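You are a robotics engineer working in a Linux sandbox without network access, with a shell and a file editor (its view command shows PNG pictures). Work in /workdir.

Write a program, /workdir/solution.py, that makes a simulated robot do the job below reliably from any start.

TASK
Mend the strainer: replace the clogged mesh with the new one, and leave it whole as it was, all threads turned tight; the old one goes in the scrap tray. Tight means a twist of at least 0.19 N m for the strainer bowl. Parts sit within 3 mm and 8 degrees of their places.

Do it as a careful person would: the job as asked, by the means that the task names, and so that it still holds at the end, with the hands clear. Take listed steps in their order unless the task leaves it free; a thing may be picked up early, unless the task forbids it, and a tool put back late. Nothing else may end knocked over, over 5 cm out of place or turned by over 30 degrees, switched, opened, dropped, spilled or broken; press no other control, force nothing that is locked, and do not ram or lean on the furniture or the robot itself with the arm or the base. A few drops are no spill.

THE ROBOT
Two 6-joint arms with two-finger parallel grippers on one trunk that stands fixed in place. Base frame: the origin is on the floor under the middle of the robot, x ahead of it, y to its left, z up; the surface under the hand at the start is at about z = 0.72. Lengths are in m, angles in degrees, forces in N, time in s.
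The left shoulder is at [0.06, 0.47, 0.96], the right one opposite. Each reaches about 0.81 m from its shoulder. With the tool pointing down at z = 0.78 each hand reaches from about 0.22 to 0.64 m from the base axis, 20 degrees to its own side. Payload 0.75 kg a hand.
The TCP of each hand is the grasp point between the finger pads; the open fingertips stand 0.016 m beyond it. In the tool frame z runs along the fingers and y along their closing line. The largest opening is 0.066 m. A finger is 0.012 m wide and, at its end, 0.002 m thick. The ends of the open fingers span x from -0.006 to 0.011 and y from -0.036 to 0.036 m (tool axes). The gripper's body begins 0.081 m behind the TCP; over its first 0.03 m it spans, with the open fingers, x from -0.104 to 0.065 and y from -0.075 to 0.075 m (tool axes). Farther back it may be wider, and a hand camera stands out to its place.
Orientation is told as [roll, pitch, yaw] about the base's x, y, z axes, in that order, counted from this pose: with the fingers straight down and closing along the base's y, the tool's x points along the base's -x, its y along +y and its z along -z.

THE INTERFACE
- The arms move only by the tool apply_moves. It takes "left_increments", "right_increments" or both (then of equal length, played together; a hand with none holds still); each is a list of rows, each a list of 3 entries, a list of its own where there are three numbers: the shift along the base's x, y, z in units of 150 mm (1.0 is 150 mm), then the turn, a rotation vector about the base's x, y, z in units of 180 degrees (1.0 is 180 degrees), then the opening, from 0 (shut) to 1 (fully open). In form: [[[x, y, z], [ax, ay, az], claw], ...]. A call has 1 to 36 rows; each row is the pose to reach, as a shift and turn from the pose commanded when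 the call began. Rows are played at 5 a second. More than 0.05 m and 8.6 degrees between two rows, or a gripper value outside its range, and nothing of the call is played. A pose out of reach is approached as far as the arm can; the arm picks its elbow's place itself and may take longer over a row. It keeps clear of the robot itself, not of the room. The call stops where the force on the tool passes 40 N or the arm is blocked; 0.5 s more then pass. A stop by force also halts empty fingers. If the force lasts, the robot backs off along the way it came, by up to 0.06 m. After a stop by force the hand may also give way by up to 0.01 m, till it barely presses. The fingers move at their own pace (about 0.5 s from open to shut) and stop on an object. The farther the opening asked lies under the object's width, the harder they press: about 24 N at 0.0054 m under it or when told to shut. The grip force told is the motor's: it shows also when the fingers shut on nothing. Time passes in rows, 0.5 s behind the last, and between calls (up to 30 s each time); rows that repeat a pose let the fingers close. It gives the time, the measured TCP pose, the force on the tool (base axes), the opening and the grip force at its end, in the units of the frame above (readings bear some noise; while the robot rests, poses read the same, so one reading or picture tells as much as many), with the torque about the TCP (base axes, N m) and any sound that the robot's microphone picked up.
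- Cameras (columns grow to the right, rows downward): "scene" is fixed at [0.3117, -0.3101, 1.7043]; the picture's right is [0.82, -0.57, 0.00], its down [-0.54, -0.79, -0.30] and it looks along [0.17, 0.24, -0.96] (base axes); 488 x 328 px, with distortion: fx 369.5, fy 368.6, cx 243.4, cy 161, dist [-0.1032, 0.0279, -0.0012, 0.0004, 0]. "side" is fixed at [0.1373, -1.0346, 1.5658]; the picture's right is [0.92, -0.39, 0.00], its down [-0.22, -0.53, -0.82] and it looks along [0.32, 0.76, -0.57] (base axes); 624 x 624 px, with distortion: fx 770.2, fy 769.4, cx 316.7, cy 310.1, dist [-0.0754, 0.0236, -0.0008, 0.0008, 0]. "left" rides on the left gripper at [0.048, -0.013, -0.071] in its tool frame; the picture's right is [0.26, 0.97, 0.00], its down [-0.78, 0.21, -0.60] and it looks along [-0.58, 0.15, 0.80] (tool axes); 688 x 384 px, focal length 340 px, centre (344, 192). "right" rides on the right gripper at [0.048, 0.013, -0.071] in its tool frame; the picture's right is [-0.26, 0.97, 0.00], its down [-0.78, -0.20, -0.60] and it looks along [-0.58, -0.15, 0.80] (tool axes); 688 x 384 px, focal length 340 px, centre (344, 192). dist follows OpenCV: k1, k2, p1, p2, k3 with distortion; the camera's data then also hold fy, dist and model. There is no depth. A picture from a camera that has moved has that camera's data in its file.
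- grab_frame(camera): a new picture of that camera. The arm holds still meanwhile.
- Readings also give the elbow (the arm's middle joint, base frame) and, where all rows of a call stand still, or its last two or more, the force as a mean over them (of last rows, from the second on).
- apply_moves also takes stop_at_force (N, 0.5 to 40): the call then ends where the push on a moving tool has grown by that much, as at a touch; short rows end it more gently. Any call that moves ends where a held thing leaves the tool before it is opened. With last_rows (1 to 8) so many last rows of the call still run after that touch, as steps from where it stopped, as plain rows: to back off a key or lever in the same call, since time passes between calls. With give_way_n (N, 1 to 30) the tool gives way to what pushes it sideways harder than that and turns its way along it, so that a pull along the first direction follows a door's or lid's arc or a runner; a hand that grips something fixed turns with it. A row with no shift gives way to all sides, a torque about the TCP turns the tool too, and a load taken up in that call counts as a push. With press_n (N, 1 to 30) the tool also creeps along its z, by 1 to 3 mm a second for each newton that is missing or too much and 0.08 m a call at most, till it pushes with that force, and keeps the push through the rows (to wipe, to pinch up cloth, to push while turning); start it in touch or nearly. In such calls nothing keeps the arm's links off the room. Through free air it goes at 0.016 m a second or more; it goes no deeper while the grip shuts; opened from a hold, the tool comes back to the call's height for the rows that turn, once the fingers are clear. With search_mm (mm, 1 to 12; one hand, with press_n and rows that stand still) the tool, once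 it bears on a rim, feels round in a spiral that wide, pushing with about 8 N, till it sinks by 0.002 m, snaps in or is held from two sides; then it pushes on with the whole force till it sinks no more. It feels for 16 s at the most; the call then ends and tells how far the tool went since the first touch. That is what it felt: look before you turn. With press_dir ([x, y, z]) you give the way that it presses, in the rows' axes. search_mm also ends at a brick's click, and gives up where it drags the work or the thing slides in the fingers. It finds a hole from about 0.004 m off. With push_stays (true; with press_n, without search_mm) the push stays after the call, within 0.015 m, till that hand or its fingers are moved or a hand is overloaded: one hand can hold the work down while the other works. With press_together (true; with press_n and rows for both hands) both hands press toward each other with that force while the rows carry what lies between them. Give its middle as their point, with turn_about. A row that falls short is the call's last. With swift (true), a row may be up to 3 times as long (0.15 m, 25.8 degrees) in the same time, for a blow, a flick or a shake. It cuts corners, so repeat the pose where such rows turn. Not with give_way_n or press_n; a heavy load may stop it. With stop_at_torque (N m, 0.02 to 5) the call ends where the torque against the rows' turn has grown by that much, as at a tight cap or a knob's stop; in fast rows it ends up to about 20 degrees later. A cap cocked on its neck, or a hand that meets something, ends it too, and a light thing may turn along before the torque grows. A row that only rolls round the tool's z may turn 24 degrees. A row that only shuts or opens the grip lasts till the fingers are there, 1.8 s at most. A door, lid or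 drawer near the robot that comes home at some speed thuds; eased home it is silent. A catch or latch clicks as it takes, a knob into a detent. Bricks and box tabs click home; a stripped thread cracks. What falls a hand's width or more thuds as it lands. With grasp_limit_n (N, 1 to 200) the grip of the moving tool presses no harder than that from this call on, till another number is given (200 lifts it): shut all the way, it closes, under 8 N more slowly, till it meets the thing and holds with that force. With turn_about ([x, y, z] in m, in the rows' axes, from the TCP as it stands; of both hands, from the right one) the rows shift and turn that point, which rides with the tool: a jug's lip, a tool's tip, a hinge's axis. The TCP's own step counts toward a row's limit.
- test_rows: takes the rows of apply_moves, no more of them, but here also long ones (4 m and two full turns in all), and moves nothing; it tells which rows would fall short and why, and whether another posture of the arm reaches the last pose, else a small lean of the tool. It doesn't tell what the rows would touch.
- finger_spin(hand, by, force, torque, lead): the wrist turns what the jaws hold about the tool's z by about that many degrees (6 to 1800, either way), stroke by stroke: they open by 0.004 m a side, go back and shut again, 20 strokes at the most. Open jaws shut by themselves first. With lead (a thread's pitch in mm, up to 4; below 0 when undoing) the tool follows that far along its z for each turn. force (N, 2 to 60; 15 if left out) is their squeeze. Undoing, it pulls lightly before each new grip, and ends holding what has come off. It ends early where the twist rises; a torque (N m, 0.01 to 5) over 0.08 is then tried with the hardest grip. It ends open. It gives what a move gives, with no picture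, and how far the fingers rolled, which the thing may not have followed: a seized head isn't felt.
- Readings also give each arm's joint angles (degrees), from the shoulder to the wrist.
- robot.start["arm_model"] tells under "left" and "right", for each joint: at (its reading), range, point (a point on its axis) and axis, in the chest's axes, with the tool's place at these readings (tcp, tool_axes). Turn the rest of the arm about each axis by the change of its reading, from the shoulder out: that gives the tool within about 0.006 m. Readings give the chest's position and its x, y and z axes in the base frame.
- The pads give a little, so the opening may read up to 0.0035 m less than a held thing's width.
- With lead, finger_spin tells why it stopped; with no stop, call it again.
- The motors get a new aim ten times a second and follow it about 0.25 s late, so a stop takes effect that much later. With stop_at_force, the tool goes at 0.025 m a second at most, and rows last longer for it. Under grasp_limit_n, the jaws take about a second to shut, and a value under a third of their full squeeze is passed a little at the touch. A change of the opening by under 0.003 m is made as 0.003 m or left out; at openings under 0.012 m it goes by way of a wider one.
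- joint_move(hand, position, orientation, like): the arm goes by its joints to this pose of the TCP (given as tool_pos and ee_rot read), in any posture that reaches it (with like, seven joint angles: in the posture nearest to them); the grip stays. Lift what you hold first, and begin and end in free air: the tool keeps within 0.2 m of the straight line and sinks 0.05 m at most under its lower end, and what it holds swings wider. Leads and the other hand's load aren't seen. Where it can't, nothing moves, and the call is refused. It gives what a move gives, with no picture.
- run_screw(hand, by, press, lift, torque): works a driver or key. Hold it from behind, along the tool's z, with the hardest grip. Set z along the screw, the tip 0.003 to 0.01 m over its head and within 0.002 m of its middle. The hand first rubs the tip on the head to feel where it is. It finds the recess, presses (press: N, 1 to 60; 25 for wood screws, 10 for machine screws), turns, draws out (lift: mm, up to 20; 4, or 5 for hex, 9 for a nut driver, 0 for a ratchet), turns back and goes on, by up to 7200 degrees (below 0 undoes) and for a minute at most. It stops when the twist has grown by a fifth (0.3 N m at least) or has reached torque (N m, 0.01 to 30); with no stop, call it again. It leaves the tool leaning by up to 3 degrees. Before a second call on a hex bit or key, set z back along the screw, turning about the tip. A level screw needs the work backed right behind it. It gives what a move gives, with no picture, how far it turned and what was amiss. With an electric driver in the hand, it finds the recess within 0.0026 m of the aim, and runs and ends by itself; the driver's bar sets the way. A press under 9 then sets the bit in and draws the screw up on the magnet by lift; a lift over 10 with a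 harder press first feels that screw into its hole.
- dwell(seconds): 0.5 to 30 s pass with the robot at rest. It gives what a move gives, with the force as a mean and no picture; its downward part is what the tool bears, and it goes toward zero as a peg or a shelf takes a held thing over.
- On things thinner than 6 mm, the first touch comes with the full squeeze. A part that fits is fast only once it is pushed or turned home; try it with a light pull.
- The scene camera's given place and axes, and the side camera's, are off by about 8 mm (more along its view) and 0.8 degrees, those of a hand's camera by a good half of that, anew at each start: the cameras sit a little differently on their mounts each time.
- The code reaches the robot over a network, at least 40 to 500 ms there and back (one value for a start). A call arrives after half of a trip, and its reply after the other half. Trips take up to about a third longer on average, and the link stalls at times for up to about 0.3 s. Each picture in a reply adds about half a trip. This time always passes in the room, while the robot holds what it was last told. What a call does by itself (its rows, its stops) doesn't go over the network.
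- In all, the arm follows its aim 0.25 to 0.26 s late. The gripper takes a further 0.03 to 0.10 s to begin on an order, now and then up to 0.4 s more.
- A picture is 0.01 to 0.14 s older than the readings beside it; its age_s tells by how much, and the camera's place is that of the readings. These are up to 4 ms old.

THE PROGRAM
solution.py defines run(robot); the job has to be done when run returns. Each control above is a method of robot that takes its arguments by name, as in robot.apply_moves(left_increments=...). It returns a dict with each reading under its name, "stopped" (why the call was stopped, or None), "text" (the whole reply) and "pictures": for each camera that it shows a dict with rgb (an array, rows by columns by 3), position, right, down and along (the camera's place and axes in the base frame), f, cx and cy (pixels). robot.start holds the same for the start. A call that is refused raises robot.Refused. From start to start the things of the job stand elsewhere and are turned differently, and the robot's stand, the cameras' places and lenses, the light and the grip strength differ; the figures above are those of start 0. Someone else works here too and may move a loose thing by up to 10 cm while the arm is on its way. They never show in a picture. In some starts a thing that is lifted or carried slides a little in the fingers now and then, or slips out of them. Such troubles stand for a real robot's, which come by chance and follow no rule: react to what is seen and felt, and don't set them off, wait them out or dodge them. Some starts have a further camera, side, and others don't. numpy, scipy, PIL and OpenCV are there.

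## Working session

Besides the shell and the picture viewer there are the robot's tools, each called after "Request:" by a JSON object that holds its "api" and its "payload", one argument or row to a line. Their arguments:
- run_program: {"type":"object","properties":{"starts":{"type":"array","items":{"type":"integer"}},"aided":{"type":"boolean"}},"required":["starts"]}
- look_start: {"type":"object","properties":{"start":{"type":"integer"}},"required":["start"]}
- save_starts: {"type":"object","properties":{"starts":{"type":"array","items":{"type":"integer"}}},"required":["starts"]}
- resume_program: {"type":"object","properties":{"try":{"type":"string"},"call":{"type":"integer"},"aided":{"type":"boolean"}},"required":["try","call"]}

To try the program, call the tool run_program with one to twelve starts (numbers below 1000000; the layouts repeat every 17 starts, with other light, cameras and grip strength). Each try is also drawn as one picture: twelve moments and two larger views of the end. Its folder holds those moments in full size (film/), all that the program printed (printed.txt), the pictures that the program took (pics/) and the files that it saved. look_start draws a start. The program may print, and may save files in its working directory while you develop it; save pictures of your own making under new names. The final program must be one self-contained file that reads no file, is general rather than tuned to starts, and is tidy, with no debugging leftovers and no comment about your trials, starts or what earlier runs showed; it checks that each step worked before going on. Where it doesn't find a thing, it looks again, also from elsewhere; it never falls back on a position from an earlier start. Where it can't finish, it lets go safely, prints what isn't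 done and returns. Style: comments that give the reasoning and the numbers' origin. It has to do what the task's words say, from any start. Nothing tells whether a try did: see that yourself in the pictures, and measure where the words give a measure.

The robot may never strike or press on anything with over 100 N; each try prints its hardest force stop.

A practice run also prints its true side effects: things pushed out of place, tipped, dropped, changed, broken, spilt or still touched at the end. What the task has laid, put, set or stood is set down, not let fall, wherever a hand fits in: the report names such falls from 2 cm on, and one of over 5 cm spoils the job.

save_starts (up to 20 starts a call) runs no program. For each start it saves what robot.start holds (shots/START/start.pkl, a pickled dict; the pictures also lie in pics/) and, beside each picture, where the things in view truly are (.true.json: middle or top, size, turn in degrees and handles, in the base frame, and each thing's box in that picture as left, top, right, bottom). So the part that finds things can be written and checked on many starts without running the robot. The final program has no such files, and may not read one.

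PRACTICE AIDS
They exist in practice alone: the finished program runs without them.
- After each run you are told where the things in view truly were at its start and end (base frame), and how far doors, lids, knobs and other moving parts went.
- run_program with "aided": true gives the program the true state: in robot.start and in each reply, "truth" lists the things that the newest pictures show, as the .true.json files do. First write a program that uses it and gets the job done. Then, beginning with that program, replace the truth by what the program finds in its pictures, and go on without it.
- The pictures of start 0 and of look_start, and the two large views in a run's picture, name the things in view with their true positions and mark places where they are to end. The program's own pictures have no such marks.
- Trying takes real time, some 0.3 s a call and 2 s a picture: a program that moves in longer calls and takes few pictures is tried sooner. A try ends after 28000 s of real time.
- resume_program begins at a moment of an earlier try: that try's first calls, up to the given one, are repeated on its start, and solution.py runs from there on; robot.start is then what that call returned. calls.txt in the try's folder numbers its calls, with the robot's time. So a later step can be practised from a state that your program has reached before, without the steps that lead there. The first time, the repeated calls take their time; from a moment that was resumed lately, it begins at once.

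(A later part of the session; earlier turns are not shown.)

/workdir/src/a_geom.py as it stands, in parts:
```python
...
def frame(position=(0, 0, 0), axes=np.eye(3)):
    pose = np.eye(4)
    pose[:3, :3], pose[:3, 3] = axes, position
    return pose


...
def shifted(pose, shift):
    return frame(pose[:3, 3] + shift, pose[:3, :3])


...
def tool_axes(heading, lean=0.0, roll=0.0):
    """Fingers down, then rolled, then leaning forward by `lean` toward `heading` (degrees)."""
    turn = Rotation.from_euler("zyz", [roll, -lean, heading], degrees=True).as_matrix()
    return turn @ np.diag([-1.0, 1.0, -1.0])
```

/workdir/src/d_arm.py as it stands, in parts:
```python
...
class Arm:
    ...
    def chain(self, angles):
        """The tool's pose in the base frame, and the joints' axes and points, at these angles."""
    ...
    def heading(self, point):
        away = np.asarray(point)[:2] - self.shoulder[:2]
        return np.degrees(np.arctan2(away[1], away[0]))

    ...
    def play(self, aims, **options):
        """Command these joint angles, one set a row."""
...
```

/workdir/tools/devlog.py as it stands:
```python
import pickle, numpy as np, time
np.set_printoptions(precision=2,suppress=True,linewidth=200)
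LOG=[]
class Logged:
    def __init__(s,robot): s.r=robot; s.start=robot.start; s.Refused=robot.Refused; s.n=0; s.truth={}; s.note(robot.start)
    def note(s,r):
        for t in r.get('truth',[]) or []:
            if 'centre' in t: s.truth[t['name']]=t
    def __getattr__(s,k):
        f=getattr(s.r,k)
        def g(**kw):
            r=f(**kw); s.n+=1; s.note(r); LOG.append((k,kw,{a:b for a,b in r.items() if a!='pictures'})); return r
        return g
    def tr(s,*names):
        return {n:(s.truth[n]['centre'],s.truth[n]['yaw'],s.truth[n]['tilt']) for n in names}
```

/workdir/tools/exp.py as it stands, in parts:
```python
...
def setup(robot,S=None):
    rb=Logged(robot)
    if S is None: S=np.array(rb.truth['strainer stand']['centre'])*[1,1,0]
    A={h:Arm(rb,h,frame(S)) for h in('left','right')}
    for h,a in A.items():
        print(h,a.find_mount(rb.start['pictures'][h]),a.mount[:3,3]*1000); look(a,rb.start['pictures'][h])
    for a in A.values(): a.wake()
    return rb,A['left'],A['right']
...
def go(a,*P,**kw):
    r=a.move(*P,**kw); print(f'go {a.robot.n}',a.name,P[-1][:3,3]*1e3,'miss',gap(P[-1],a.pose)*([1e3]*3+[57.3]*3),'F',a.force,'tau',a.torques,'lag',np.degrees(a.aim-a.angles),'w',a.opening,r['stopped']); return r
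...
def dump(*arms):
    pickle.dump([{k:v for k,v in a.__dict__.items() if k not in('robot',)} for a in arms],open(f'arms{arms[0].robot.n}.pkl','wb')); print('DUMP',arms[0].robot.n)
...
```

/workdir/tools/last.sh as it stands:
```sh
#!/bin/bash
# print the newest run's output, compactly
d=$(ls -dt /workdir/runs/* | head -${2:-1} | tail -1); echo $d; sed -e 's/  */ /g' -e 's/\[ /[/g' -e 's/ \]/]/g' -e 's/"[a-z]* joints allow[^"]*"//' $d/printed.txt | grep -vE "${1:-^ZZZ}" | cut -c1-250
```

```bash
cd /workdir; tools/last.sh "look#" | sed 's/ tau.* w / w /' | head -32
```

```text
/workdir/runs/018_start3
go 160 right [70. -250. 820.] miss [0.39 -0.42 1.3 0.03 -0.12 0.04] F [-0.5 -0.7 -0.4] w 0.0277 None
go 162 right [70. -250. 786.] miss [2.68 0.61 5.79 0.19 -0.49 -0.22] F [1.3 0.3 7.3] w 0.0274 None
 T [('clogged mesh', [55.0, -252.0, 769.0], -124.0, 0)]
go 165 right [70. -250. 880.] miss [-0.55 -1.04 0.31 0.09 -0.23 -0.13] F [-3.3 -0.2 -0.6] w 0.0654 None
go 167 right [-0.22 0.36 830.] miss [-1.18 -0.43 -0.06 -0.2 0.27 0.07] F [-5.1 -4.8 -1.2] w 0.0654 None
go 169 right [-61. -280. 900.] miss [-0.06 -0.83 3.72 0.11 -0.58 0.23] F [0.1 -0.8 -0.2] w 0.0654 None
go 171 right [-61. -280. 850.] miss [-0.89 -0.16 0.6 -0.07 0.11 -0.05] F [0.4 -0.3 -0.4] w 0.0654 None
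 T [('strainer bowl', [-61.0, -280.0, 776.0], -2.0, 0)]
settle 176 x4 right [-61. -280. 790.] miss [-0.79 -0.03 -0.56 0.06 0.23 -0.06] F [0.5 -0.3 -0.4] None
grip 178 t 361.2 pos [-61.42 -280.54 789.43] z [-0.11 -0.11 -57.3] roll 3 F [1.4 0.28 -0.04] M [-0.02, 0.2, -0.04] w 0.0475 30.3 []
 T [('strainer bowl', [-61.0, -279.0, 777.0], -2.0, 0)]
go 180 right [-61. -280. 880.] miss [-1.44 -0.11 -1.11 -0.05 0.34 -0.05] F [1.6 0.5 -1.9] w 0.0475 None
 T [('strainer bowl', [-61.0, -278.0, 866.0], -2.0, 0)]
go 182 right [-0.2 0.58 880.] miss [-2.02 -1.19 -6.86 -0.76 0.74 -0.04] F [1.6 2. -0.4] w 0.0475 None
 T [('strainer bowl', [-1.0, 0.0, 860.0], 30.0, 1)]
DUMP 183
settle 186 x3 right [-0.22 0.68 861.51] miss [0.45 -0.27 -2.73 -0.09 0.01 0.2] F [4.8 5. 0.] None
 T [('strainer bowl', [2.0, 2.0, 845.0], 30.0, 0)]
go 188 right [-0.22 0.68 845.51] miss [-0.66 -0.47 4.62 -0.25 0.12 0.12] F [-5. -5.6 8.1] w 0.0475 None
 T [('strainer bowl', [0.0, 0.0, 837.0], 30.0, 0)]
go 190 right [-0.22 0.67 864.51] miss [0.08 0.95 -4.43 -0.15 0.02 0.05] F [2.9 2.5 -1.9] w 0.0475 None
settle 193 x3 right [-1.26 1.75 861.51] miss [0.44 1.45 0.02 0.2 -0.05 -0.16] F [5.7 5.3 -0.4] None
 T [('strainer bowl', [1.0, 4.0, 848.0], 30.0, 1)]
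go 195 right [-1.26 1.76 845.51] miss [3.6 4.36 9.45 1.08 -1.05 0.11] F [3.4 5.6 6.] w 0.0475 None
 T [('strainer bowl', [3.0, 7.0, 841.0], 30.0, 4)]
go 197 right [-1.25 1.77 864.51] miss [1.61 1.14 0.62 0.28 -0.42 0.02] F [4.7 5.5 0.6] w 0.0475 None
settle 200 x3 right [-2.29 2.85 861.51] miss [0.03 -0.23 -0.53 -0.13 0.02 -0.08] F [3. 2.8 -1.4] None
 T [('strainer bowl', [-2.0, 3.0, 847.0], 29.0, 6)]
go 202 right [-2.29 2.86 845.51] miss [1.7 -2.41 4.33 -0.15 -0.27 -0.24] F [-4.6 -6. 2.6] w 0.0475 None
 T [('strainer bowl', [0.0, 0.0, 837.0], 29.0, 0)]
go 204 right [-2.28 2.87 864.51] miss [-0. -0.19 0.03 0. -0.09 -0.1] F [2.1 2.9 -1.6] w 0.0475 None
```

```bash
cd /workdir; cat > solution.py <<'EOF'
import sys; sys.path.insert(0,'/workdir/tools')
from exp import *
def run(robot):
  D=[]
  try:
    rb,L,R=setup(robot)
    go(L,shifted(L.pose,[0,.15,.0]))
    H=R.heading([0,0]); ax=tool_axes(H)
    go(R,frame([-.01,-.01,.91],ax)); base=R.aim.copy(); rng=np.random.default_rng(0)
    def rec(tag): D.append(dict(tag=tag,aim=R.aim,q=R.angles,tau=R.torques,t=R.reply['time_s'],raw=np.array(R.reply['right_joint angles'])[JOINTS],C=R.chain(R.aim)[0]))
    for i in range(24):
        d=np.radians(rng.uniform(-1,1,6)*[0,.6*(i%4>1),.3,0,0,0])
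        R.play([base+d]*(4 if i<16 else 12)); rec('stick')
        if i%4==3: R.play([R.aim]*4); rec('again')
  finally: pickle.dump(D,open('d.pkl','wb'))
EOF
```

```text
(no output)
```

Request:
{"api": "run_program", "payload": {
  "starts": [22],
  "aided": true
}}

```text
start 22: the program ran to its end; ended at 68 s after 34 calls; force stops 0; side effects: none; picture: runs/019_start22/film.png
truly, at the start (base frame, m): new mesh middle [0.447, 0.204, 0.765], turned -56.0 degrees; mesh plug middle [0.463, -0.08, 0.852], turned -90.0 degrees; strainer bowl middle [0.463, -0.08, 0.831], turned -90.0 degrees; clogged mesh middle [0.463, -0.08, 0.815], turned -90.0 degrees; scrap tray top [0.533, -0.33, 0.736], turned -90.0 degrees; strainer stand middle [0.463, -0.08, 0.765], turned -90.0 degrees; strainer kit board middle [0.503, -0.08, 0.732], turned -90.0 degrees; scrap tray middle [0.533, -0.33, 0.744], turned -90.0 degrees
truly, at the end (base frame, m): new mesh middle [0.447, 0.204, 0.765], turned -56.0 degrees; mesh plug middle [0.463, -0.08, 0.852], turned -90.0 degrees; strainer bowl middle [0.463, -0.08, 0.831], turned -90.0 degrees; clogged mesh middle [0.463, -0.08, 0.815], turned -90.0 degrees; scrap tray top [0.533, -0.33, 0.736], turned -90.0 degrees; strainer stand middle [0.463, -0.08, 0.765], turned -90.0 degrees; strainer kit board middle [0.503, -0.08, 0.732], turned -90.0 degrees; scrap tray middle [0.533, -0.33, 0.744], turned -90.0 degrees; leaflet middle [0.816, -0.157, 0.853], turned -78.0 degrees; blue thermometer middle [0.598, 0.424, 0.743], turned -90.0 degrees
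left True [ 51.61 -11.09 -67.87]
  look#0 call 0  left hits 183 / 197 stand [0.38 0.34 0.03] change [ 2.78  1.96 -0.74  1.74 -1.73  4.33] sd [1.53 2.42 1.42]
right True [ 50.53  12.78 -69.02]
  look#1 call 0  right hits 225 / 251 stand [-0.24 -0.39 -0.13] change [ 3.75 -8.25  0.2  -4.25  1.22  2.1 ] sd [2.16 2.81 1.95]
go 3 left [-112.8   298.08 1028.37] miss [-0.59  2.16  1.01 -0.16 -0.29 -0.2 ] F [-1.2  1.8 -3.3] tau [ 0.22 -0.72 -1.04] lag [ 0.15 -0.77 -0.95  0.08  0.33  0.33] w 0.066 None
go 4 right [-10. -10. 910.] miss [ 2.05  0.81  1.42  0.12 -0.02 -0.2 ] F [2.2 2.  0.4] tau [ 0.04 -0.24  0.22] lag [ 0.12 -1.77  0.63 -0.07 -0.51 -0.08] w 0.066 None
```

```bash
cd /workdir; cat > /tmp/a.py <<'EOF'
import pickle,numpy as np,glob
np.set_printoptions(precision=2,suppress=True,linewidth=200)
D=pickle.load(open(sorted(glob.glob('runs/*'))[-1]+'/d.pkl','rb'))
a0=D[0]['aim']; prev=D[0]
for d in D:
    lag=np.degrees(d['aim']-d['q'])
    print(d['tag'],'aim',np.degrees(d['aim']-a0)[1:3],'q',np.degrees(d['q']-D[0]['q'])[[1,2,4]],'tau',d['tau'][1:],'lag-c*tau',lag[1:3]-np.array([.68,.6])*d['tau'][1:],'dC',(d['C']-prev['C'])[:3,3]*1e3); prev=d
EOF
python3 /tmp/a.py
```

```text
stick aim [0. 0.] q [0. 0. 0.] tau [-0.54  0.74] lag-c*tau [-1.36 -0.21] dC [0. 0. 0.]
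stick aim [0.  0.3] q [ 0.09  0.47 -0.05] tau [-0.58  0.94] lag-c*tau [-1.42 -0.5 ] dC [-0.86 -0.82 -1.67]
stick aim [-0.56  0.41] q [ 0.02  1.08 -0.39] tau [-1.44  0.67] lag-c*tau [-1.33 -0.84] dC [-0.1  -0.1   4.78]
stick aim [-0.09 -0.01] q [-0.03  1.19 -0.56] tau [-1.32  0.37] lag-c*tau [-0.89 -1.19] dC [ 1.02  0.98 -2.17]
again aim [-0.09 -0.01] q [-0.05  1.2  -0.54] tau [-1.32  0.26] lag-c*tau [-0.87 -1.13] dC [0. 0. 0.]
stick aim [0.   0.57] q [-0.07  1.44 -0.87] tau [-0.95  0.67] lag-c*tau [-1.01 -1.04] dC [-1.7  -1.63 -4.11]
stick aim [0.   0.06] q [-0.08  0.94 -0.14] tau [-0.75 -1.28] lag-c*tau [-1.13  0.12] dC [1.48 1.42 2.86]
stick aim [0.47 0.54] q [-0.07  0.94 -0.26] tau [0.13 0.84] lag-c*tau [-1.27 -0.68] dC [-1.58 -1.52 -7.15]
stick aim [-0.19  0.21] q [-0.12  0.93 -0.19] tau [-0.61 -0.42] lag-c*tau [-1.38 -0.24] dC [1.22 1.17 8.18]
again aim [-0.19  0.21] q [-0.07  0.84 -0.17] tau [-0.56 -0.03] lag-c*tau [-1.47 -0.38] dC [0. 0. 0.]
stick aim [0.   0.45] q [-0.11  0.84 -0.13] tau [-0.16 -0.41] lag-c*tau [-1.51  0.09] dC [-0.75 -0.72 -3.19]
stick aim [0.   0.25] q [-0.16  0.89 -0.22] tau [-0.19 -0.48] lag-c*tau [-1.43 -0.12] dC [0.58 0.55 1.12]
stick aim [-0.36  0.03] q [-0.22  0.87 -0.25] tau [-0.7  -1.16] lag-c*tau [-1.39  0.09] dC [0.75 0.72 4.7 ]
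stick aim [0.53 0.19] q [-0.11  0.58  0.03] tau [ 0.2  -0.11] lag-c*tau [-1.22 -0.09] dC [-0.83 -0.8  -9.54]
again aim [0.53 0.19] q [-0.11  0.6   0.01] tau [0.48 0.2 ] lag-c*tau [-1.41 -0.29] dC [0. 0. 0.]
stick aim [0.   0.28] q [-0.1   0.6  -0.19] tau [-0.07  0.77] lag-c*tau [-1.57 -0.55] dC [0.   0.   4.68]
stick aim [0.   0.43] q [-0.12  0.87 -0.45] tau [-0.35  0.99] lag-c*tau [-1.37 -0.8 ] dC [-0.44 -0.42 -0.85]
stick aim [0.28 0.4 ] q [-0.14  0.96 -0.51] tau [-0.17  0.33] lag-c*tau [-1.18 -0.53] dC [-0.04 -0.04 -2.56]
stick aim [ 0.56 -0.02] q [-0.23  0.73 -0.3 ] tau [ 0.33 -1.19] lag-c*tau [-1.16  0.2 ] dC [ 1.07  1.03 -0.4 ]
again aim [ 0.56 -0.02] q [-0.16  0.55 -0.19] tau [ 0.42 -1.07] lag-c*tau [-1.29  0.3 ] dC [0. 0. 0.]
stick aim [0.   0.51] q [-0.15  0.61 -0.15] tau [-0.37  0.67] lag-c*tau [-1.32 -0.27] dC [-1.26 -1.21  2.53]
stick aim [0.   0.14] q [-0.16  0.66 -0.19] tau [-0.42  0.55] lag-c*tau [-1.28 -0.62] dC [1.07 1.03 2.07]
stick aim [0.28 0.34] q [-0.2   0.77 -0.38] tau [-0.15  0.12] lag-c*tau [-1.14 -0.27] dC [-0.72 -0.69 -3.84]
stick aim [0.02 0.53] q [-0.18  0.75 -0.27] tau [-0.18 -0.14] lag-c*tau [-1.41  0.09] dC [-0.43 -0.41  1.5 ]
again aim [0.02 0.53] q [-0.2   0.79 -0.29] tau [-0.   -0.06] lag-c*tau [-1.51  0.01] dC [0. 0. 0.]
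stick aim [0.   0.56] q [-0.23  0.87 -0.33] tau [-0.15  0.11] lag-c*tau [-1.39 -0.14] dC [-0.06 -0.05  0.03]
stick aim [0.   0.05] q [-0.17  0.64 -0.17] tau [ 0.13 -0.77] lag-c*tau [-1.64  0.1 ] dC [1.44 1.38 2.79]
stick aim [0.07 0.15] q [-0.2   0.75 -0.45] tau [-0.23  0.87] lag-c*tau [-1.3 -0.9] dC [-0.31 -0.3  -1.25]
stick aim [-0.16  0.31] q [-0.29  1.01 -0.61] tau [-0.47  0.82] lag-c*tau [-1.27 -0.96] dC [-0.36 -0.35  1.34]
again aim [-0.16  0.31] q [-0.2   0.84 -0.43] tau [-0.42  0.65] lag-c*tau [-1.39 -0.69] dC [0. 0. 0.]
```

```bash
cd /workdir; ls; wc -l src/* tools/*; cat src/a_geom.py src/b_cam.py
```

```text
pics
runs
shots
solution.py
src
start0
tools
view
     70 src/a_geom.py
    145 src/b_cam.py
     88 src/c_kit.py
    229 src/d_arm.py
      0 tools/__pycache__
     15 tools/devlog.py
     75 tools/efit.py
     46 tools/exp.py
     23 tools/fing.py
     27 tools/kin.py
      3 tools/last.sh
     10 tools/mont.py
     14 tools/ov.py
     10 tools/summ.py
     11 tools/tile.py
     44 tools/vis.py
      7 tools/vw.py
    817 total
import cv2
import numpy as np
from scipy.spatial.transform import Rotation

UP = np.array([0.0, 0.0, 1.0])


class Trouble(Exception):
    """A step did not work and cannot be made good."""


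# ---------------------------------------------------------------- poses (4 x 4 matrices)

def frame(position=(0, 0, 0), axes=np.eye(3)):
    pose = np.eye(4)
    pose[:3, :3], pose[:3, 3] = axes, position
    return pose


def rotation(vector):
    return cv2.Rodrigues(np.asarray(vector, float))[0]


def rotvec(axes):
    return Rotation.from_matrix(axes).as_rotvec()


def twist(step):
    """The pose that six numbers stand for: a shift and a rotation vector."""
    return frame(step[:3], rotation(step[3:6]))


def nudged(pose, step):
    """The pose shifted, and turned about its own origin, along the outer axes."""
    return frame(pose[:3, 3] + step[:3], rotation(step[3:6]) @ pose[:3, :3])


def shifted(pose, shift):
    return frame(pose[:3, 3] + shift, pose[:3, :3])


def gap(start, end):
    """The step with which nudged() leads from start to end."""
    return np.r_[end[:3, 3] - start[:3, 3], rotvec(end[:3, :3] @ start[:3, :3].T)]


def apply(pose, points):
    return np.asarray(points, float) @ pose[:3, :3].T + pose[:3, 3]


def unit(vectors):
    return vectors / (np.linalg.norm(vectors, axis=-1, keepdims=True) + 1e-12)


def angle_between(a, b):
    return np.degrees(np.arccos(np.clip(unit(a) @ unit(b), -1, 1)))


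def slopes(function, x, step=1e-5):
    """Jacobian by forward differences."""
    base = function(x)
    return np.stack([(function(x + step * e) - base) / step for e in np.eye(len(x))], -1)


def tool_axes(heading, lean=0.0, roll=0.0):
    """Fingers down, then rolled, then leaning forward by `lean` toward `heading` (degrees)."""
    turn = Rotation.from_euler("zyz", [roll, -lean, heading], degrees=True).as_matrix()
    return turn @ np.diag([-1.0, 1.0, -1.0])


# ---------------------------------------------------------------- pictures

class View:
    """A picture with its camera's pose (columns: right, down, along)."""

    def __init__(self, picture, pose=None):
        self.picture = picture
        self.image = picture["rgb"].astype(np.float32)
        self.focal = np.array([picture["f"], picture.get("fy", picture["f"])], float)
        self.centre = np.array([picture["cx"], picture["cy"]], float)
        self.distortion = np.array(picture.get("dist", np.zeros(5)), float)
        self.pose = self.given_pose(picture) if pose is None else pose

    @staticmethod
    def given_pose(picture):
        axes = np.array([picture["right"], picture["down"], picture["along"]], float).T
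        return frame(picture["position"], Rotation.from_matrix(axes).as_matrix())

    def project(self, points, pose=None):
        """Pixels of the points; those behind the camera or far aside land outside the picture."""
        pose = self.pose if pose is None else pose
        local = (np.asarray(points, float) - pose[:3, 3]) @ pose[:3, :3]
        flat = local[..., :2] / np.maximum(local[..., 2:], 1e-3)
        if self.distortion.any():
            k1, k2, p1, p2, k3 = self.distortion
            x, y = flat[..., 0], flat[..., 1]
            r2 = np.minimum(x * x + y * y, 1.2)
            gain = 1 + r2 * (k1 + r2 * (k2 + r2 * k3))
            flat = np.stack([x * gain + 2 * p1 * x * y + p2 * (r2 + 2 * x * x),
                             y * gain + 2 * p2 * x * y + p1 * (r2 + 2 * y * y)], -1)
        return flat * self.focal + self.centre

    def ray(self, pixels):
        flat = (np.asarray(pixels, float) - self.centre) / self.focal
        if self.distortion.any():
            flat = cv2.undistortPoints(flat.reshape(-1, 1, 2), np.eye(3), self.distortion).reshape(flat.shape)
        return unit(np.concatenate([flat, np.ones(flat.shape[:-1] + (1,))], -1) @ self.pose[:3, :3].T)

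    def on_level(self, pixels, z):
        ray, eye = self.ray(pixels), self.pose[:3, 3]
        return eye + ray * (z - eye[2]) / ray[..., 2:]

    def contains(self, pixels, margin=4):
        height, width = self.image.shape[:2]
        return ((pixels > margin) & (pixels < [width - 1 - margin, height - 1 - margin])).all(-1)

    def outline(self, points, tangents, pose=None):
        """Pixels and outward normals of an outline that runs counter-clockwise as it is seen."""
        pixels = self.project(points, pose)
        along = unit(self.project(points + 1e-4 * tangents, pose) - pixels)
        return pixels, along[:, ::-1] * [-1, 1]


def sample(image, pixels):
    grid = pixels.reshape(len(pixels), -1, 2).astype(np.float32)
    values = cv2.remap(image, grid[..., 0], grid[..., 1], cv2.INTER_LINEAR, borderMode=cv2.BORDER_REPLICATE)
    return values.reshape(pixels.shape[:-1] + image.shape[2:])


def find_edges(view, pixels, normals, steps, reach):
    """Search along each normal for an edge; returns its offset (px) and a quality from 0 to 1.

    An edge is known by its step, log(inside) - log(outside) per colour channel, since that
    ratio does not change with exposure or colour cast.
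    """
    span = np.arange(-int(reach) - 4, int(reach) + 5)
    across = np.array([-1.5, 0, 1.5])[:, None] * (normals[:, ::-1] * [1, -1])[:, None, None]
    line = pixels[:, None] + span[:, None] * normals[:, None]
    profile = sample(view.image, line[:, :, None] + across).mean(2)
    log = np.log(profile + 10)
    seen = (log[:, 1:-7] + log[:, 2:-6] + log[:, 3:-5] - log[:, 5:-3] - log[:, 6:-2] - log[:, 7:-1]) / 3
    hue = unit(steps)
    along = np.einsum("ntc,nc->nt", seen, hue)
    aside = np.linalg.norm(seen - along[..., None] * hue[:, None], axis=2)
    share = np.clip(along / np.linalg.norm(steps, axis=1, keepdims=True), 1e-6, None)
    score = np.minimum(share, share ** -1.5) * np.exp(-0.5 * (aside / (0.08 + 0.15 * np.abs(along))) ** 2)
    score *= view.contains(line[:, 4:-4], 3)
    best = (score * np.exp(-0.5 * (span[4:-4] / (reach + 1)) ** 2)).argmax(1)
    rows, near = np.arange(len(pixels))[:, None], np.arange(-2, 3)
    quality = score[rows[:, 0], best]
    # The fraction of a pixel comes from the centroid of the steepest part of the slope.
    slope = np.clip(-np.einsum("ntc,nc->nt", np.gradient(profile, axis=1), hue), 0, None)
    peak = best + 4 + near[slope[rows, best[:, None] + 4 + near].argmax(1)]
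    mass = slope[rows, peak[:, None] + near]
    mass = np.clip(mass - 0.35 * mass[:, 2:3], 0, None) + 1e-9
    return span[peak] + mass @ near / mass.sum(1), quality


class EdgeFit:
    """Fits the parameters x of a model to a picture's edges, under a Gaussian prior about 0.

    model(x) gives pixels, outward normals, colour steps and which of them can be seen. Each
    edge is sought three times as far as its place is still in doubt, and counts as good to
    one pixel. `share` tells what part of the edges in view was found in the end.
    """

    def __init__(self, view, model, prior, start=None, farthest=60):
        prior = np.diag(np.square(prior)) if np.ndim(prior) == 1 else prior
        stiffness = np.linalg.inv(prior)
        self.x = np.zeros(len(prior)) if start is None else np.array(start, float)
        self.covariance, self.hits, self.share = prior, 0, 0.0
        doubt = None
        for _ in range(9):
            pixels, normals, steps, visible = model(self.x)
            used = np.flatnonzero(visible & view.contains(pixels))
            if len(used) < 8:
                self.hits, self.share = 0, 0.0
                return
            normals = normals[used]
            jacobian = slopes(lambda y: (model(y)[0][used] * normals).sum(1), self.x)
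            if doubt is None:
                doubt = min(farthest, 3 * np.sqrt(np.percentile(((jacobian @ prior) * jacobian).sum(1), 90)))
            reach = max(3.0, doubt)
            offset, quality = find_edges(view, pixels[used], normals, steps[used], reach)
            trust = np.clip((quality - 0.15) / 0.35, 0, 1)
            change = np.zeros(len(prior))
            for scale in np.maximum(reach / np.array([1, 2, 3, 5, 8, 8]), 0.7):
                weight = trust / (1 + ((jacobian @ change - offset) / scale) ** 2) ** 2
                information = jacobian.T @ (jacobian * weight[:, None]) + stiffness
                change = np.linalg.solve(information, jacobian.T @ (weight * offset) - stiffness @ self.x)
            self.x, self.covariance = self.x + change, np.linalg.inv(information)
            self.good = np.zeros(len(pixels), bool)
            self.good[used[weight > 0.25]] = True
            self.used, self.hits, self.share = used, int(self.good.sum()), self.good.sum() / len(used)
            if doubt < 3:
                return
            doubt *= 0.55


def shadow_mask(view, solids, margin=4):
    """The pixels that these convex solids (each a cloud of points) cover."""
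    mask = np.zeros(view.image.shape[:2], np.uint8)
    for solid in solids:
        solid = solid[(solid - view.pose[:3, 3]) @ view.pose[:3, 2] > 0.004]
        if len(solid) >= 3:
            hull = cv2.convexHull(np.clip(view.project(solid), -2e4, 2e4).round().astype(np.int32))
            cv2.fillConvexPoly(mask, hull, 1)
    return cv2.dilate(mask, np.ones((2 * margin + 1,) * 2, np.uint8)) > 0


def covered(mask, pixels):
    at = np.clip(pixels.round(), 0, np.array(mask.shape[::-1]) - 1).astype(int)
    return mask[at[..., 1], at[..., 0]]

wc: tools/__pycache__: Is a directory
```

```bash
cd /workdir; cat src/c_kit.py src/d_arm.py
```

```text
# ---------------------------------------------------------------- the kit
# The kit frame has its origin under the strainer's axis, z as in the base frame and the
# board's long side along y. Sizes (m) were measured on the kit and in pictures of it.

BOARD_Z, PLATE_Z, NECK_Z = 0.732, 0.744, 0.798
BOARD = (0.04, 0.0, 0.15, 0.37)                 # middle x, y; half sizes x, y
PLATE = (0.0, 0.0, 0.0596, 0.0848)
LABEL = (-0.0501, 0.0, 0.00684, 0.0554)

WOOD_TO_TABLE, WOOD_TO_SHADE = (0.58, 0.39, 0.27), (0.82, 0.72, 0.67)
PLATE_TO_WOOD, LABEL_TO_PLATE = (-0.52, -0.33, -0.08), (0.72, 0.62, 0.53)
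FINGER_TO_REST = (-1.2, -1.1, -0.95)


def rectangle(shape, eye, counts):
    """Points along a level rectangle, their tangents, and whether their side faces the eye."""
    x, y, half_x, half_y = shape
    corners = np.array([[-1, -1], [1, -1], [1, 1], [-1, 1], [-1, -1]]) * [half_x, half_y] + [x, y]
    points, tangents, facing = [], [], []
    for i in range(4):
        side, count = corners[i + 1] - corners[i], counts[i % 2]
        points += list(corners[i] + np.outer((np.arange(count) + 0.5) / count, side))
        tangents += [np.r_[unit(side), 0]] * count
        facing += [(eye[:2] - corners[i]) @ [side[1], -side[0]] > 0] * count
    return np.array(points), np.array(tangents), np.array(facing)


def level_pose(x, y, yaw):
    return frame([x, y, 0], rotation(UP * yaw))


def board_edges(eye):
    """The board's edges as seen from the eye: points, tangents and colour steps."""
    points, tangents, facing = rectangle(BOARD, eye, (40, 100))
    return (np.c_[points, np.full(len(points), BOARD_Z)], tangents,
            np.where(facing[:, None], WOOD_TO_SHADE, WOOD_TO_TABLE))


def stand_edges(eye):
    """The same for the stand's plate and its label, in the stand's own frame."""
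    plate, plate_along, facing = rectangle(PLATE, eye, (30, 42))
    label, label_along, _ = rectangle(LABEL, eye, (4, 28))
    # Where a side of the plate shows, it is that side's foot that meets the wood.
    heights = np.r_[np.where(facing, BOARD_Z, PLATE_Z), np.full(len(label), PLATE_Z + 0.0003)]
    return (np.c_[np.vstack([plate, label]), heights], np.vstack([plate_along, label_along]),
            np.repeat([PLATE_TO_WOOD, LABEL_TO_PLATE], [len(plate), len(label)], 0))


def ring(radius, z, count=24):
    turn = np.arange(count) * 2 * np.pi / count
    return np.c_[radius * np.cos(turn), radius * np.sin(turn), np.full(count, z)]


def cylinder(radius, bottom, top):
    return np.vstack([ring(radius, bottom), ring(radius, top)])


def body_solids():
    """The strainer's brass body: its pipe along y and its upright neck."""
    return [cylinder(0.019, -0.084, 0.084)[:, [0, 2, 1]] + UP * 0.765, cylinder(0.028, PLATE_Z, NECK_Z)]


def finger_corners(opening, side):
    """The corners of a finger's outline as the hand camera sees it, in the tool frame."""
    corners = np.array([[-0.01734, 0.00431, -0.0293], [-0.00141, 0, 0.0157], [0.00831, 0, 0.0157],
                        [0.00831, 0.00235, 0.0157], [0.01662, 0.01885, -0.0243]])
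    return (corners + [0, opening / 2, 0]) * [1, side, 1]


def finger_edges(opening):
    points, tangents = [], []
    for side in (1, -1):
        corners = finger_corners(opening, side)
        for first, count, margin in ((0, 30, 0.03), (1, 12, 0.12), (3, 30, 0.03)):
            edge = corners[first + 1] - corners[first]
            points += list(corners[first] + np.outer(np.linspace(margin, 1 - margin, count), edge))
            tangents += [-side * edge] * count
    return np.array(points), np.array(tangents)



def finger_solids(opening):
    """Hulls that hold each finger as far back as the camera sees it."""
    hull = np.array([[-0.002, 0, 0.016], [0.009, 0, 0.016], [0.009, 0.003, 0.016], [-0.029, 0.007, -0.06],
                     [0.025, 0.007, -0.06], [0.025, 0.035, -0.06], [-0.029, 0.035, -0.06]])
    return [(hull + [0, opening / 2, 0]) * [1, side, 1] for side in (1, -1)]


# ---------------------------------------------------------------- an arm

JOINTS = [0, 1, 3, 4, 5, 6]      # the readings' third joint is a dummy
FULL_OPENING = 0.066
WRIST_REACH = 0.599              # shoulder to wrist: 0.606 m stretched, less a margin for the elbow
# A joint rests behind its command by its sag plus its friction. Both (degrees; waist, shoulder,
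# elbow, three of the wrist) were measured moving either way, and so was the lag per N m.
SAG = np.radians([0, -1.1, -0.3, 0, 0, 0])
LAG_RISING = np.radians([0.13, 0.82, 0.48, 0.15, 0.15, 0.2])
LAG_FALLING = np.radians([-0.13, -1.35, -0.62, -0.15, -0.15, -0.2])
LAG_DOUBT = np.radians([0.12, 0.45, 0.35, 0.15, 0.2, 0.2])
LAG_PER_TORQUE = np.radians([0.5, 0.68, 0.6])
# Spread of the errors between motor readings and the true pose: six joint zeros (2 to 6 degrees
# at the hand in all), the hand on its flange, the board as first seen from afar, and the stand
# on the board (x, y, yaw).
ERROR_SPREAD = np.r_[[0.015] * 3, [0.045] * 3, [0.002] * 3, [0.006] * 3,
                     0.012, 0.012, 0.004, 0.005, 0.005, 0.02, 0.002, 0.002, 0.02]
FLANGE, KIT, STAND = slice(6, 12), slice(12, 18), slice(18, 21)


class Arm:
    """One arm, steered in the kit frame by the true pose that its own camera tells."""

    def __init__(self, robot, name, kit):
        self.robot, self.name, self.side = robot, name, 1 if name == "left" else -1
        start, model = robot.start, robot.start["arm_model"][name]
        chest = frame(start["chest position"], np.array(start["chest axes"]).T)
        self.zero = np.radians(model["at"])[JOINTS]
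        self.joint_axes = unit(np.array(model["axis"])[JOINTS] @ chest[:3, :3].T)
        self.joint_points = apply(chest, np.array(model["point"])[JOINTS])
        self.zero_pose = chest @ frame(model["tcp"], Rotation.from_matrix(np.array(model["tool_axes"]).T).as_matrix())
        self.into_kit = np.linalg.inv(kit)
        self.shoulder = apply(self.into_kit, self.joint_points[1])
        self.errors, self.covariance = np.zeros(len(ERROR_SPREAD)), np.diag(ERROR_SPREAD ** 2)
        self.claw, self.last_look = 1.0, None
        self.sag, self.rising, self.falling = SAG, LAG_RISING, LAG_FALLING
        self.take_reading(start)
        picture = start["pictures"][name]
        self.given_mount = np.linalg.inv(self.read_pose(start)) @ View.given_pose(picture)
        self.mount = self.given_mount

    # ---- kinematics

    def chain(self, angles):
        """The tool's pose in the base frame, and the joints' axes and points, at these angles."""
        axes, points, moved = np.empty((6, 3)), np.empty((6, 3)), np.eye(4)
        for i in range(6):
            axes[i], points[i] = moved[:3, :3] @ self.joint_axes[i], apply(moved, self.joint_points[i])
            turn = rotation(axes[i] * (angles[i] - self.zero[i]))
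            moved = frame(points[i] - turn @ points[i], turn) @ moved
        return moved @ self.zero_pose, axes, points

    def solve(self, pose, angles, damping=1e-3):
        """The joint angles for a base-frame pose, searched from the given ones."""
        for _ in range(40):
            now, axes, points = self.chain(angles)
            jacobian = np.c_[np.cross(axes, now[:3, 3] - points), axes].T
            step = np.linalg.solve(jacobian.T @ jacobian + damping ** 2 * np.eye(6), jacobian.T @ gap(now, pose))
            angles = angles + step * min(1, 0.2 / (np.abs(step).max() + 1e-12))
            if np.abs(step).max() < 1e-4:
                break
        return angles

    def true_pose(self, angles, errors=None):
        errors = self.errors if errors is None else errors
        return twist(errors[KIT]) @ self.into_kit @ self.chain(angles + errors[:6])[0] @ twist(errors[FLANGE])

    def angles_for(self, pose, angles):
        outer = np.linalg.inv(twist(self.errors[KIT]) @ self.into_kit)
        flange = outer @ pose @ np.linalg.inv(twist(self.errors[FLANGE]))
        return self.solve(flange, angles + self.errors[:6]) - self.errors[:6]

    @property
    def pose(self):
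        return self.true_pose(self.angles)

    @property
    def stand(self):
        return level_pose(*self.errors[STAND])

    def heading(self, point):
        away = np.asarray(point)[:2] - self.shoulder[:2]
        return np.degrees(np.arctan2(away[1], away[0]))

    def stretch(self, pose):
        """How far from the shoulder the wrist must be for this pose of the tool."""
        outer = twist(self.errors[KIT]) @ self.into_kit
        wrist = apply(np.linalg.inv(self.zero_pose), self.joint_points[4])
        return np.linalg.norm(apply(pose @ np.linalg.inv(twist(self.errors[FLANGE])), wrist)
                              - apply(outer, self.joint_points[1]))

    # ---- readings

    def read_pose(self, reply):
        axes = Rotation.from_euler("xyz", reply[self.name + "_ee_rot"], degrees=True).as_matrix()
        return frame(reply[self.name + "_tool_pos"], axes @ tool_axes(0))

    def take_reading(self, reply, aim=None):
        """Note a reply. `aim` holds the joint angles last commanded; a stop resets them to the measured."""
        self.reply = reply
        rounded = np.radians(reply[self.name + "_joint angles"])[JOINTS]
        self.angles = self.solve(self.read_pose(reply), rounded, damping=0.02)
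        self.aim = self.angles if aim is None else aim
        self.opening = reply[self.name + "_gripper_width"]
        self.force = np.array(reply.get(self.name + "_mean force", reply[self.name + "_contact_force"]))
        # In free air the force is only what the first three motors spend on friction.
        _, axes, points = self.chain(self.angles)
        self.torques = -np.cross(axes[:3], points[4] - points[:3]) @ self.force
        return reply

    # ---- moving

    def play(self, aims, **options):
        """Command these joint angles, one set a row."""
        for first in range(0, len(aims), 36):
            origin, batch = self.chain(self.aim)[0], aims[first:first + 36]
            steps = [gap(origin, self.chain(aim)[0]) for aim in batch]
            rows = [[list(step[:3] / 0.15), list(step[3:] / np.pi), self.claw] for step in steps]
            reply = self.robot.apply_moves(**{self.name + "_increments": rows}, **options)
            self.take_reading(reply, None if reply["stopped"] else batch[-1])
            if reply["stopped"]:
                break
        return reply

    def follow(self, poses, hold=3, free=True, relax=True, **options):
        """Go through these true poses, one a row, each joint led by its lag."""
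        angles, way, aims = self.angles, np.zeros(6), [self.aim]
        lag = self.sag + np.clip(self.aim - angles - self.sag, self.falling, self.rising)
        for pose in poses:
            goal = self.angles_for(pose, angles)
            # A joint that need hardly move (under 0.04 degrees) is left where it sticks.
            pull = np.clip(np.abs(goal - angles) / np.radians(0.04) - 0.5, 0, 1)
            lag = lag + pull * (self.sag + np.where(goal > angles, self.rising, self.falling) - lag)
            way = np.where(pull > 0.5, np.sign(goal - angles), way)
            angles = goal
            step = gap(self.chain(aims[-1])[0], self.chain(angles + lag)[0])
            parts = int(max(np.linalg.norm(step[:3]) / 0.045, np.degrees(np.linalg.norm(step[3:])) / 8.3)) + 1
            aims += list(np.linspace(aims[-1], angles + lag, parts + 1)[1:])
        # A joint under load creeps on (0.5 mm a second), so the last row takes the lead off again.
        rest = [angles + self.sag + (self.rising + self.falling) / 2] * 2 if relax else []
        reply = self.play(aims[1:] + aims[-1:] * hold + rest, **options)
        if free and not reply["stopped"]:
            self.learn_lag(angles, way)
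        return reply

    def learn_lag(self, goal, way):
        """After a move through free air: better what is known of the joints' friction and sag."""
        short = 0.5 * np.clip(goal - self.angles, -0.006, 0.006)
        self.rising = np.clip(self.rising + short * (way > 0), LAG_RISING - LAG_DOUBT, LAG_RISING + LAG_DOUBT)
        self.falling = np.clip(self.falling + short * (way < 0), LAG_FALLING - LAG_DOUBT, LAG_FALLING + LAG_DOUBT)
        sag = np.r_[(self.aim - self.angles)[:3] - LAG_PER_TORQUE * self.torques, 0, 0, 0]
        self.sag = self.sag + 0.3 * np.clip(sag - self.sag, -0.008, 0.008)

    def wake(self):
        """A first move by the joints, 0.02 m up, so that the commanded pose is known from then on."""
        pose = shifted(self.read_pose(self.reply), 0.02 * UP)
        turn = Rotation.from_matrix(pose[:3, :3] @ tool_axes(0)).as_euler("xyz", degrees=True)
        reply = self.robot.joint_move(hand=self.name, position=list(pose[:3, 3]), orientation=list(turn),
                                      like=self.reply[self.name + "_joint angles"])
        self.take_reading(reply, self.solve(pose, self.angles))

    def line(self, start, end, pace):
        step = gap(start, end)
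        count = int(max(np.linalg.norm(step[:3]) / pace, np.degrees(np.linalg.norm(step[3:])) / 5)) + 1
        return [nudged(start, step * k / count) for k in range(1, count + 1)]

    def move(self, *poses, pace=0.02, **options):
        path = [self.pose]
        for pose in poses:
            path += self.line(path[-1], pose, pace)
        return self.follow(path[1:], **options)

    def set_claw(self, claw, **options):
        self.claw = float(np.clip(claw, 0, 1))
        return self.play([self.aim] * 3, **options)

    # ---- seeing

    def picture(self):
        return self.robot.grab_frame(camera=self.name)["pictures"][self.name]

    def find_mount(self, picture):
        """The camera's true place on the hand (up to 15 mm off), from the open fingers' outline."""
        view = View(picture, self.given_mount)
        points, tangents = finger_edges(self.opening)
        steps, visible = np.tile(FINGER_TO_REST, (len(points), 1)), np.ones(len(points), bool)
        fit = EdgeFit(view, lambda x: (*view.outline(points, tangents, nudged(view.pose, x)), steps, visible),
                      [0.005] * 6)
        self.mount = nudged(view.pose, fit.x)
        return fit.share > 0.6

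    def doubt_kit(self, stand=0.003, board=0.001):
        """Stand and board lie loose: after a hand has worked on them they may have slid this far."""
        self.covariance[STAND, STAND] += np.diag([stand, stand, 20 * stand]) ** 2
        self.covariance[KIT, KIT] += np.diag([board, board, 0, 0, 0, 5 * board]) ** 2

    def look(self, picture=None, solids=()):
        """Take a picture, and correct the arm's errors by the edges of board and stand in it."""
        picture = self.picture() if picture is None else picture
        view = View(picture, self.pose @ self.mount)
        if self.last_look is not None:
            # What the error model leaves (about 1 mm, 0.15 degrees) changes with the posture.
            moved = min(1.0, 0.2 + np.abs(self.angles - self.last_look).max() / 0.2)
            self.covariance[FLANGE, FLANGE] += moved * np.diag([0.001] * 3 + [0.0025] * 3) ** 2
        effect = slopes(lambda e: np.r_[gap(view.pose, self.true_pose(self.angles, e) @ self.mount), e[STAND]],
                        self.errors)
        prior = effect @ self.covariance @ effect.T
        board = board_edges(view.pose[:3, 3])
        stand = stand_edges(apply(np.linalg.inv(self.stand), view.pose[:3, 3]))
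        steps = np.vstack([board[2], stand[2]])
        hidden = shadow_mask(view, [apply(self.pose, finger) for finger in finger_solids(self.opening)]
                             + [apply(self.stand, part) for part in body_solids()] + list(solids))

        def model(x):
            placed = level_pose(*(self.errors[STAND] + x[6:]))
            pixels, normals = view.outline(np.vstack([board[0], apply(placed, stand[0])]),
                                           np.vstack([board[1], stand[1] @ placed[:3, :3].T]), nudged(view.pose, x))
            return pixels, normals, steps, ~covered(hidden, pixels)

        view.fit = fit = EdgeFit(view, model, prior)
        if fit.hits >= 30:
            gain = self.covariance @ effect.T @ np.linalg.inv(prior)
            self.errors = self.errors + gain @ fit.x
            self.covariance = self.covariance - gain @ (prior - fit.covariance) @ gain.T
            self.last_look = self.angles
            view.pose = self.pose @ self.mount
        return view
```

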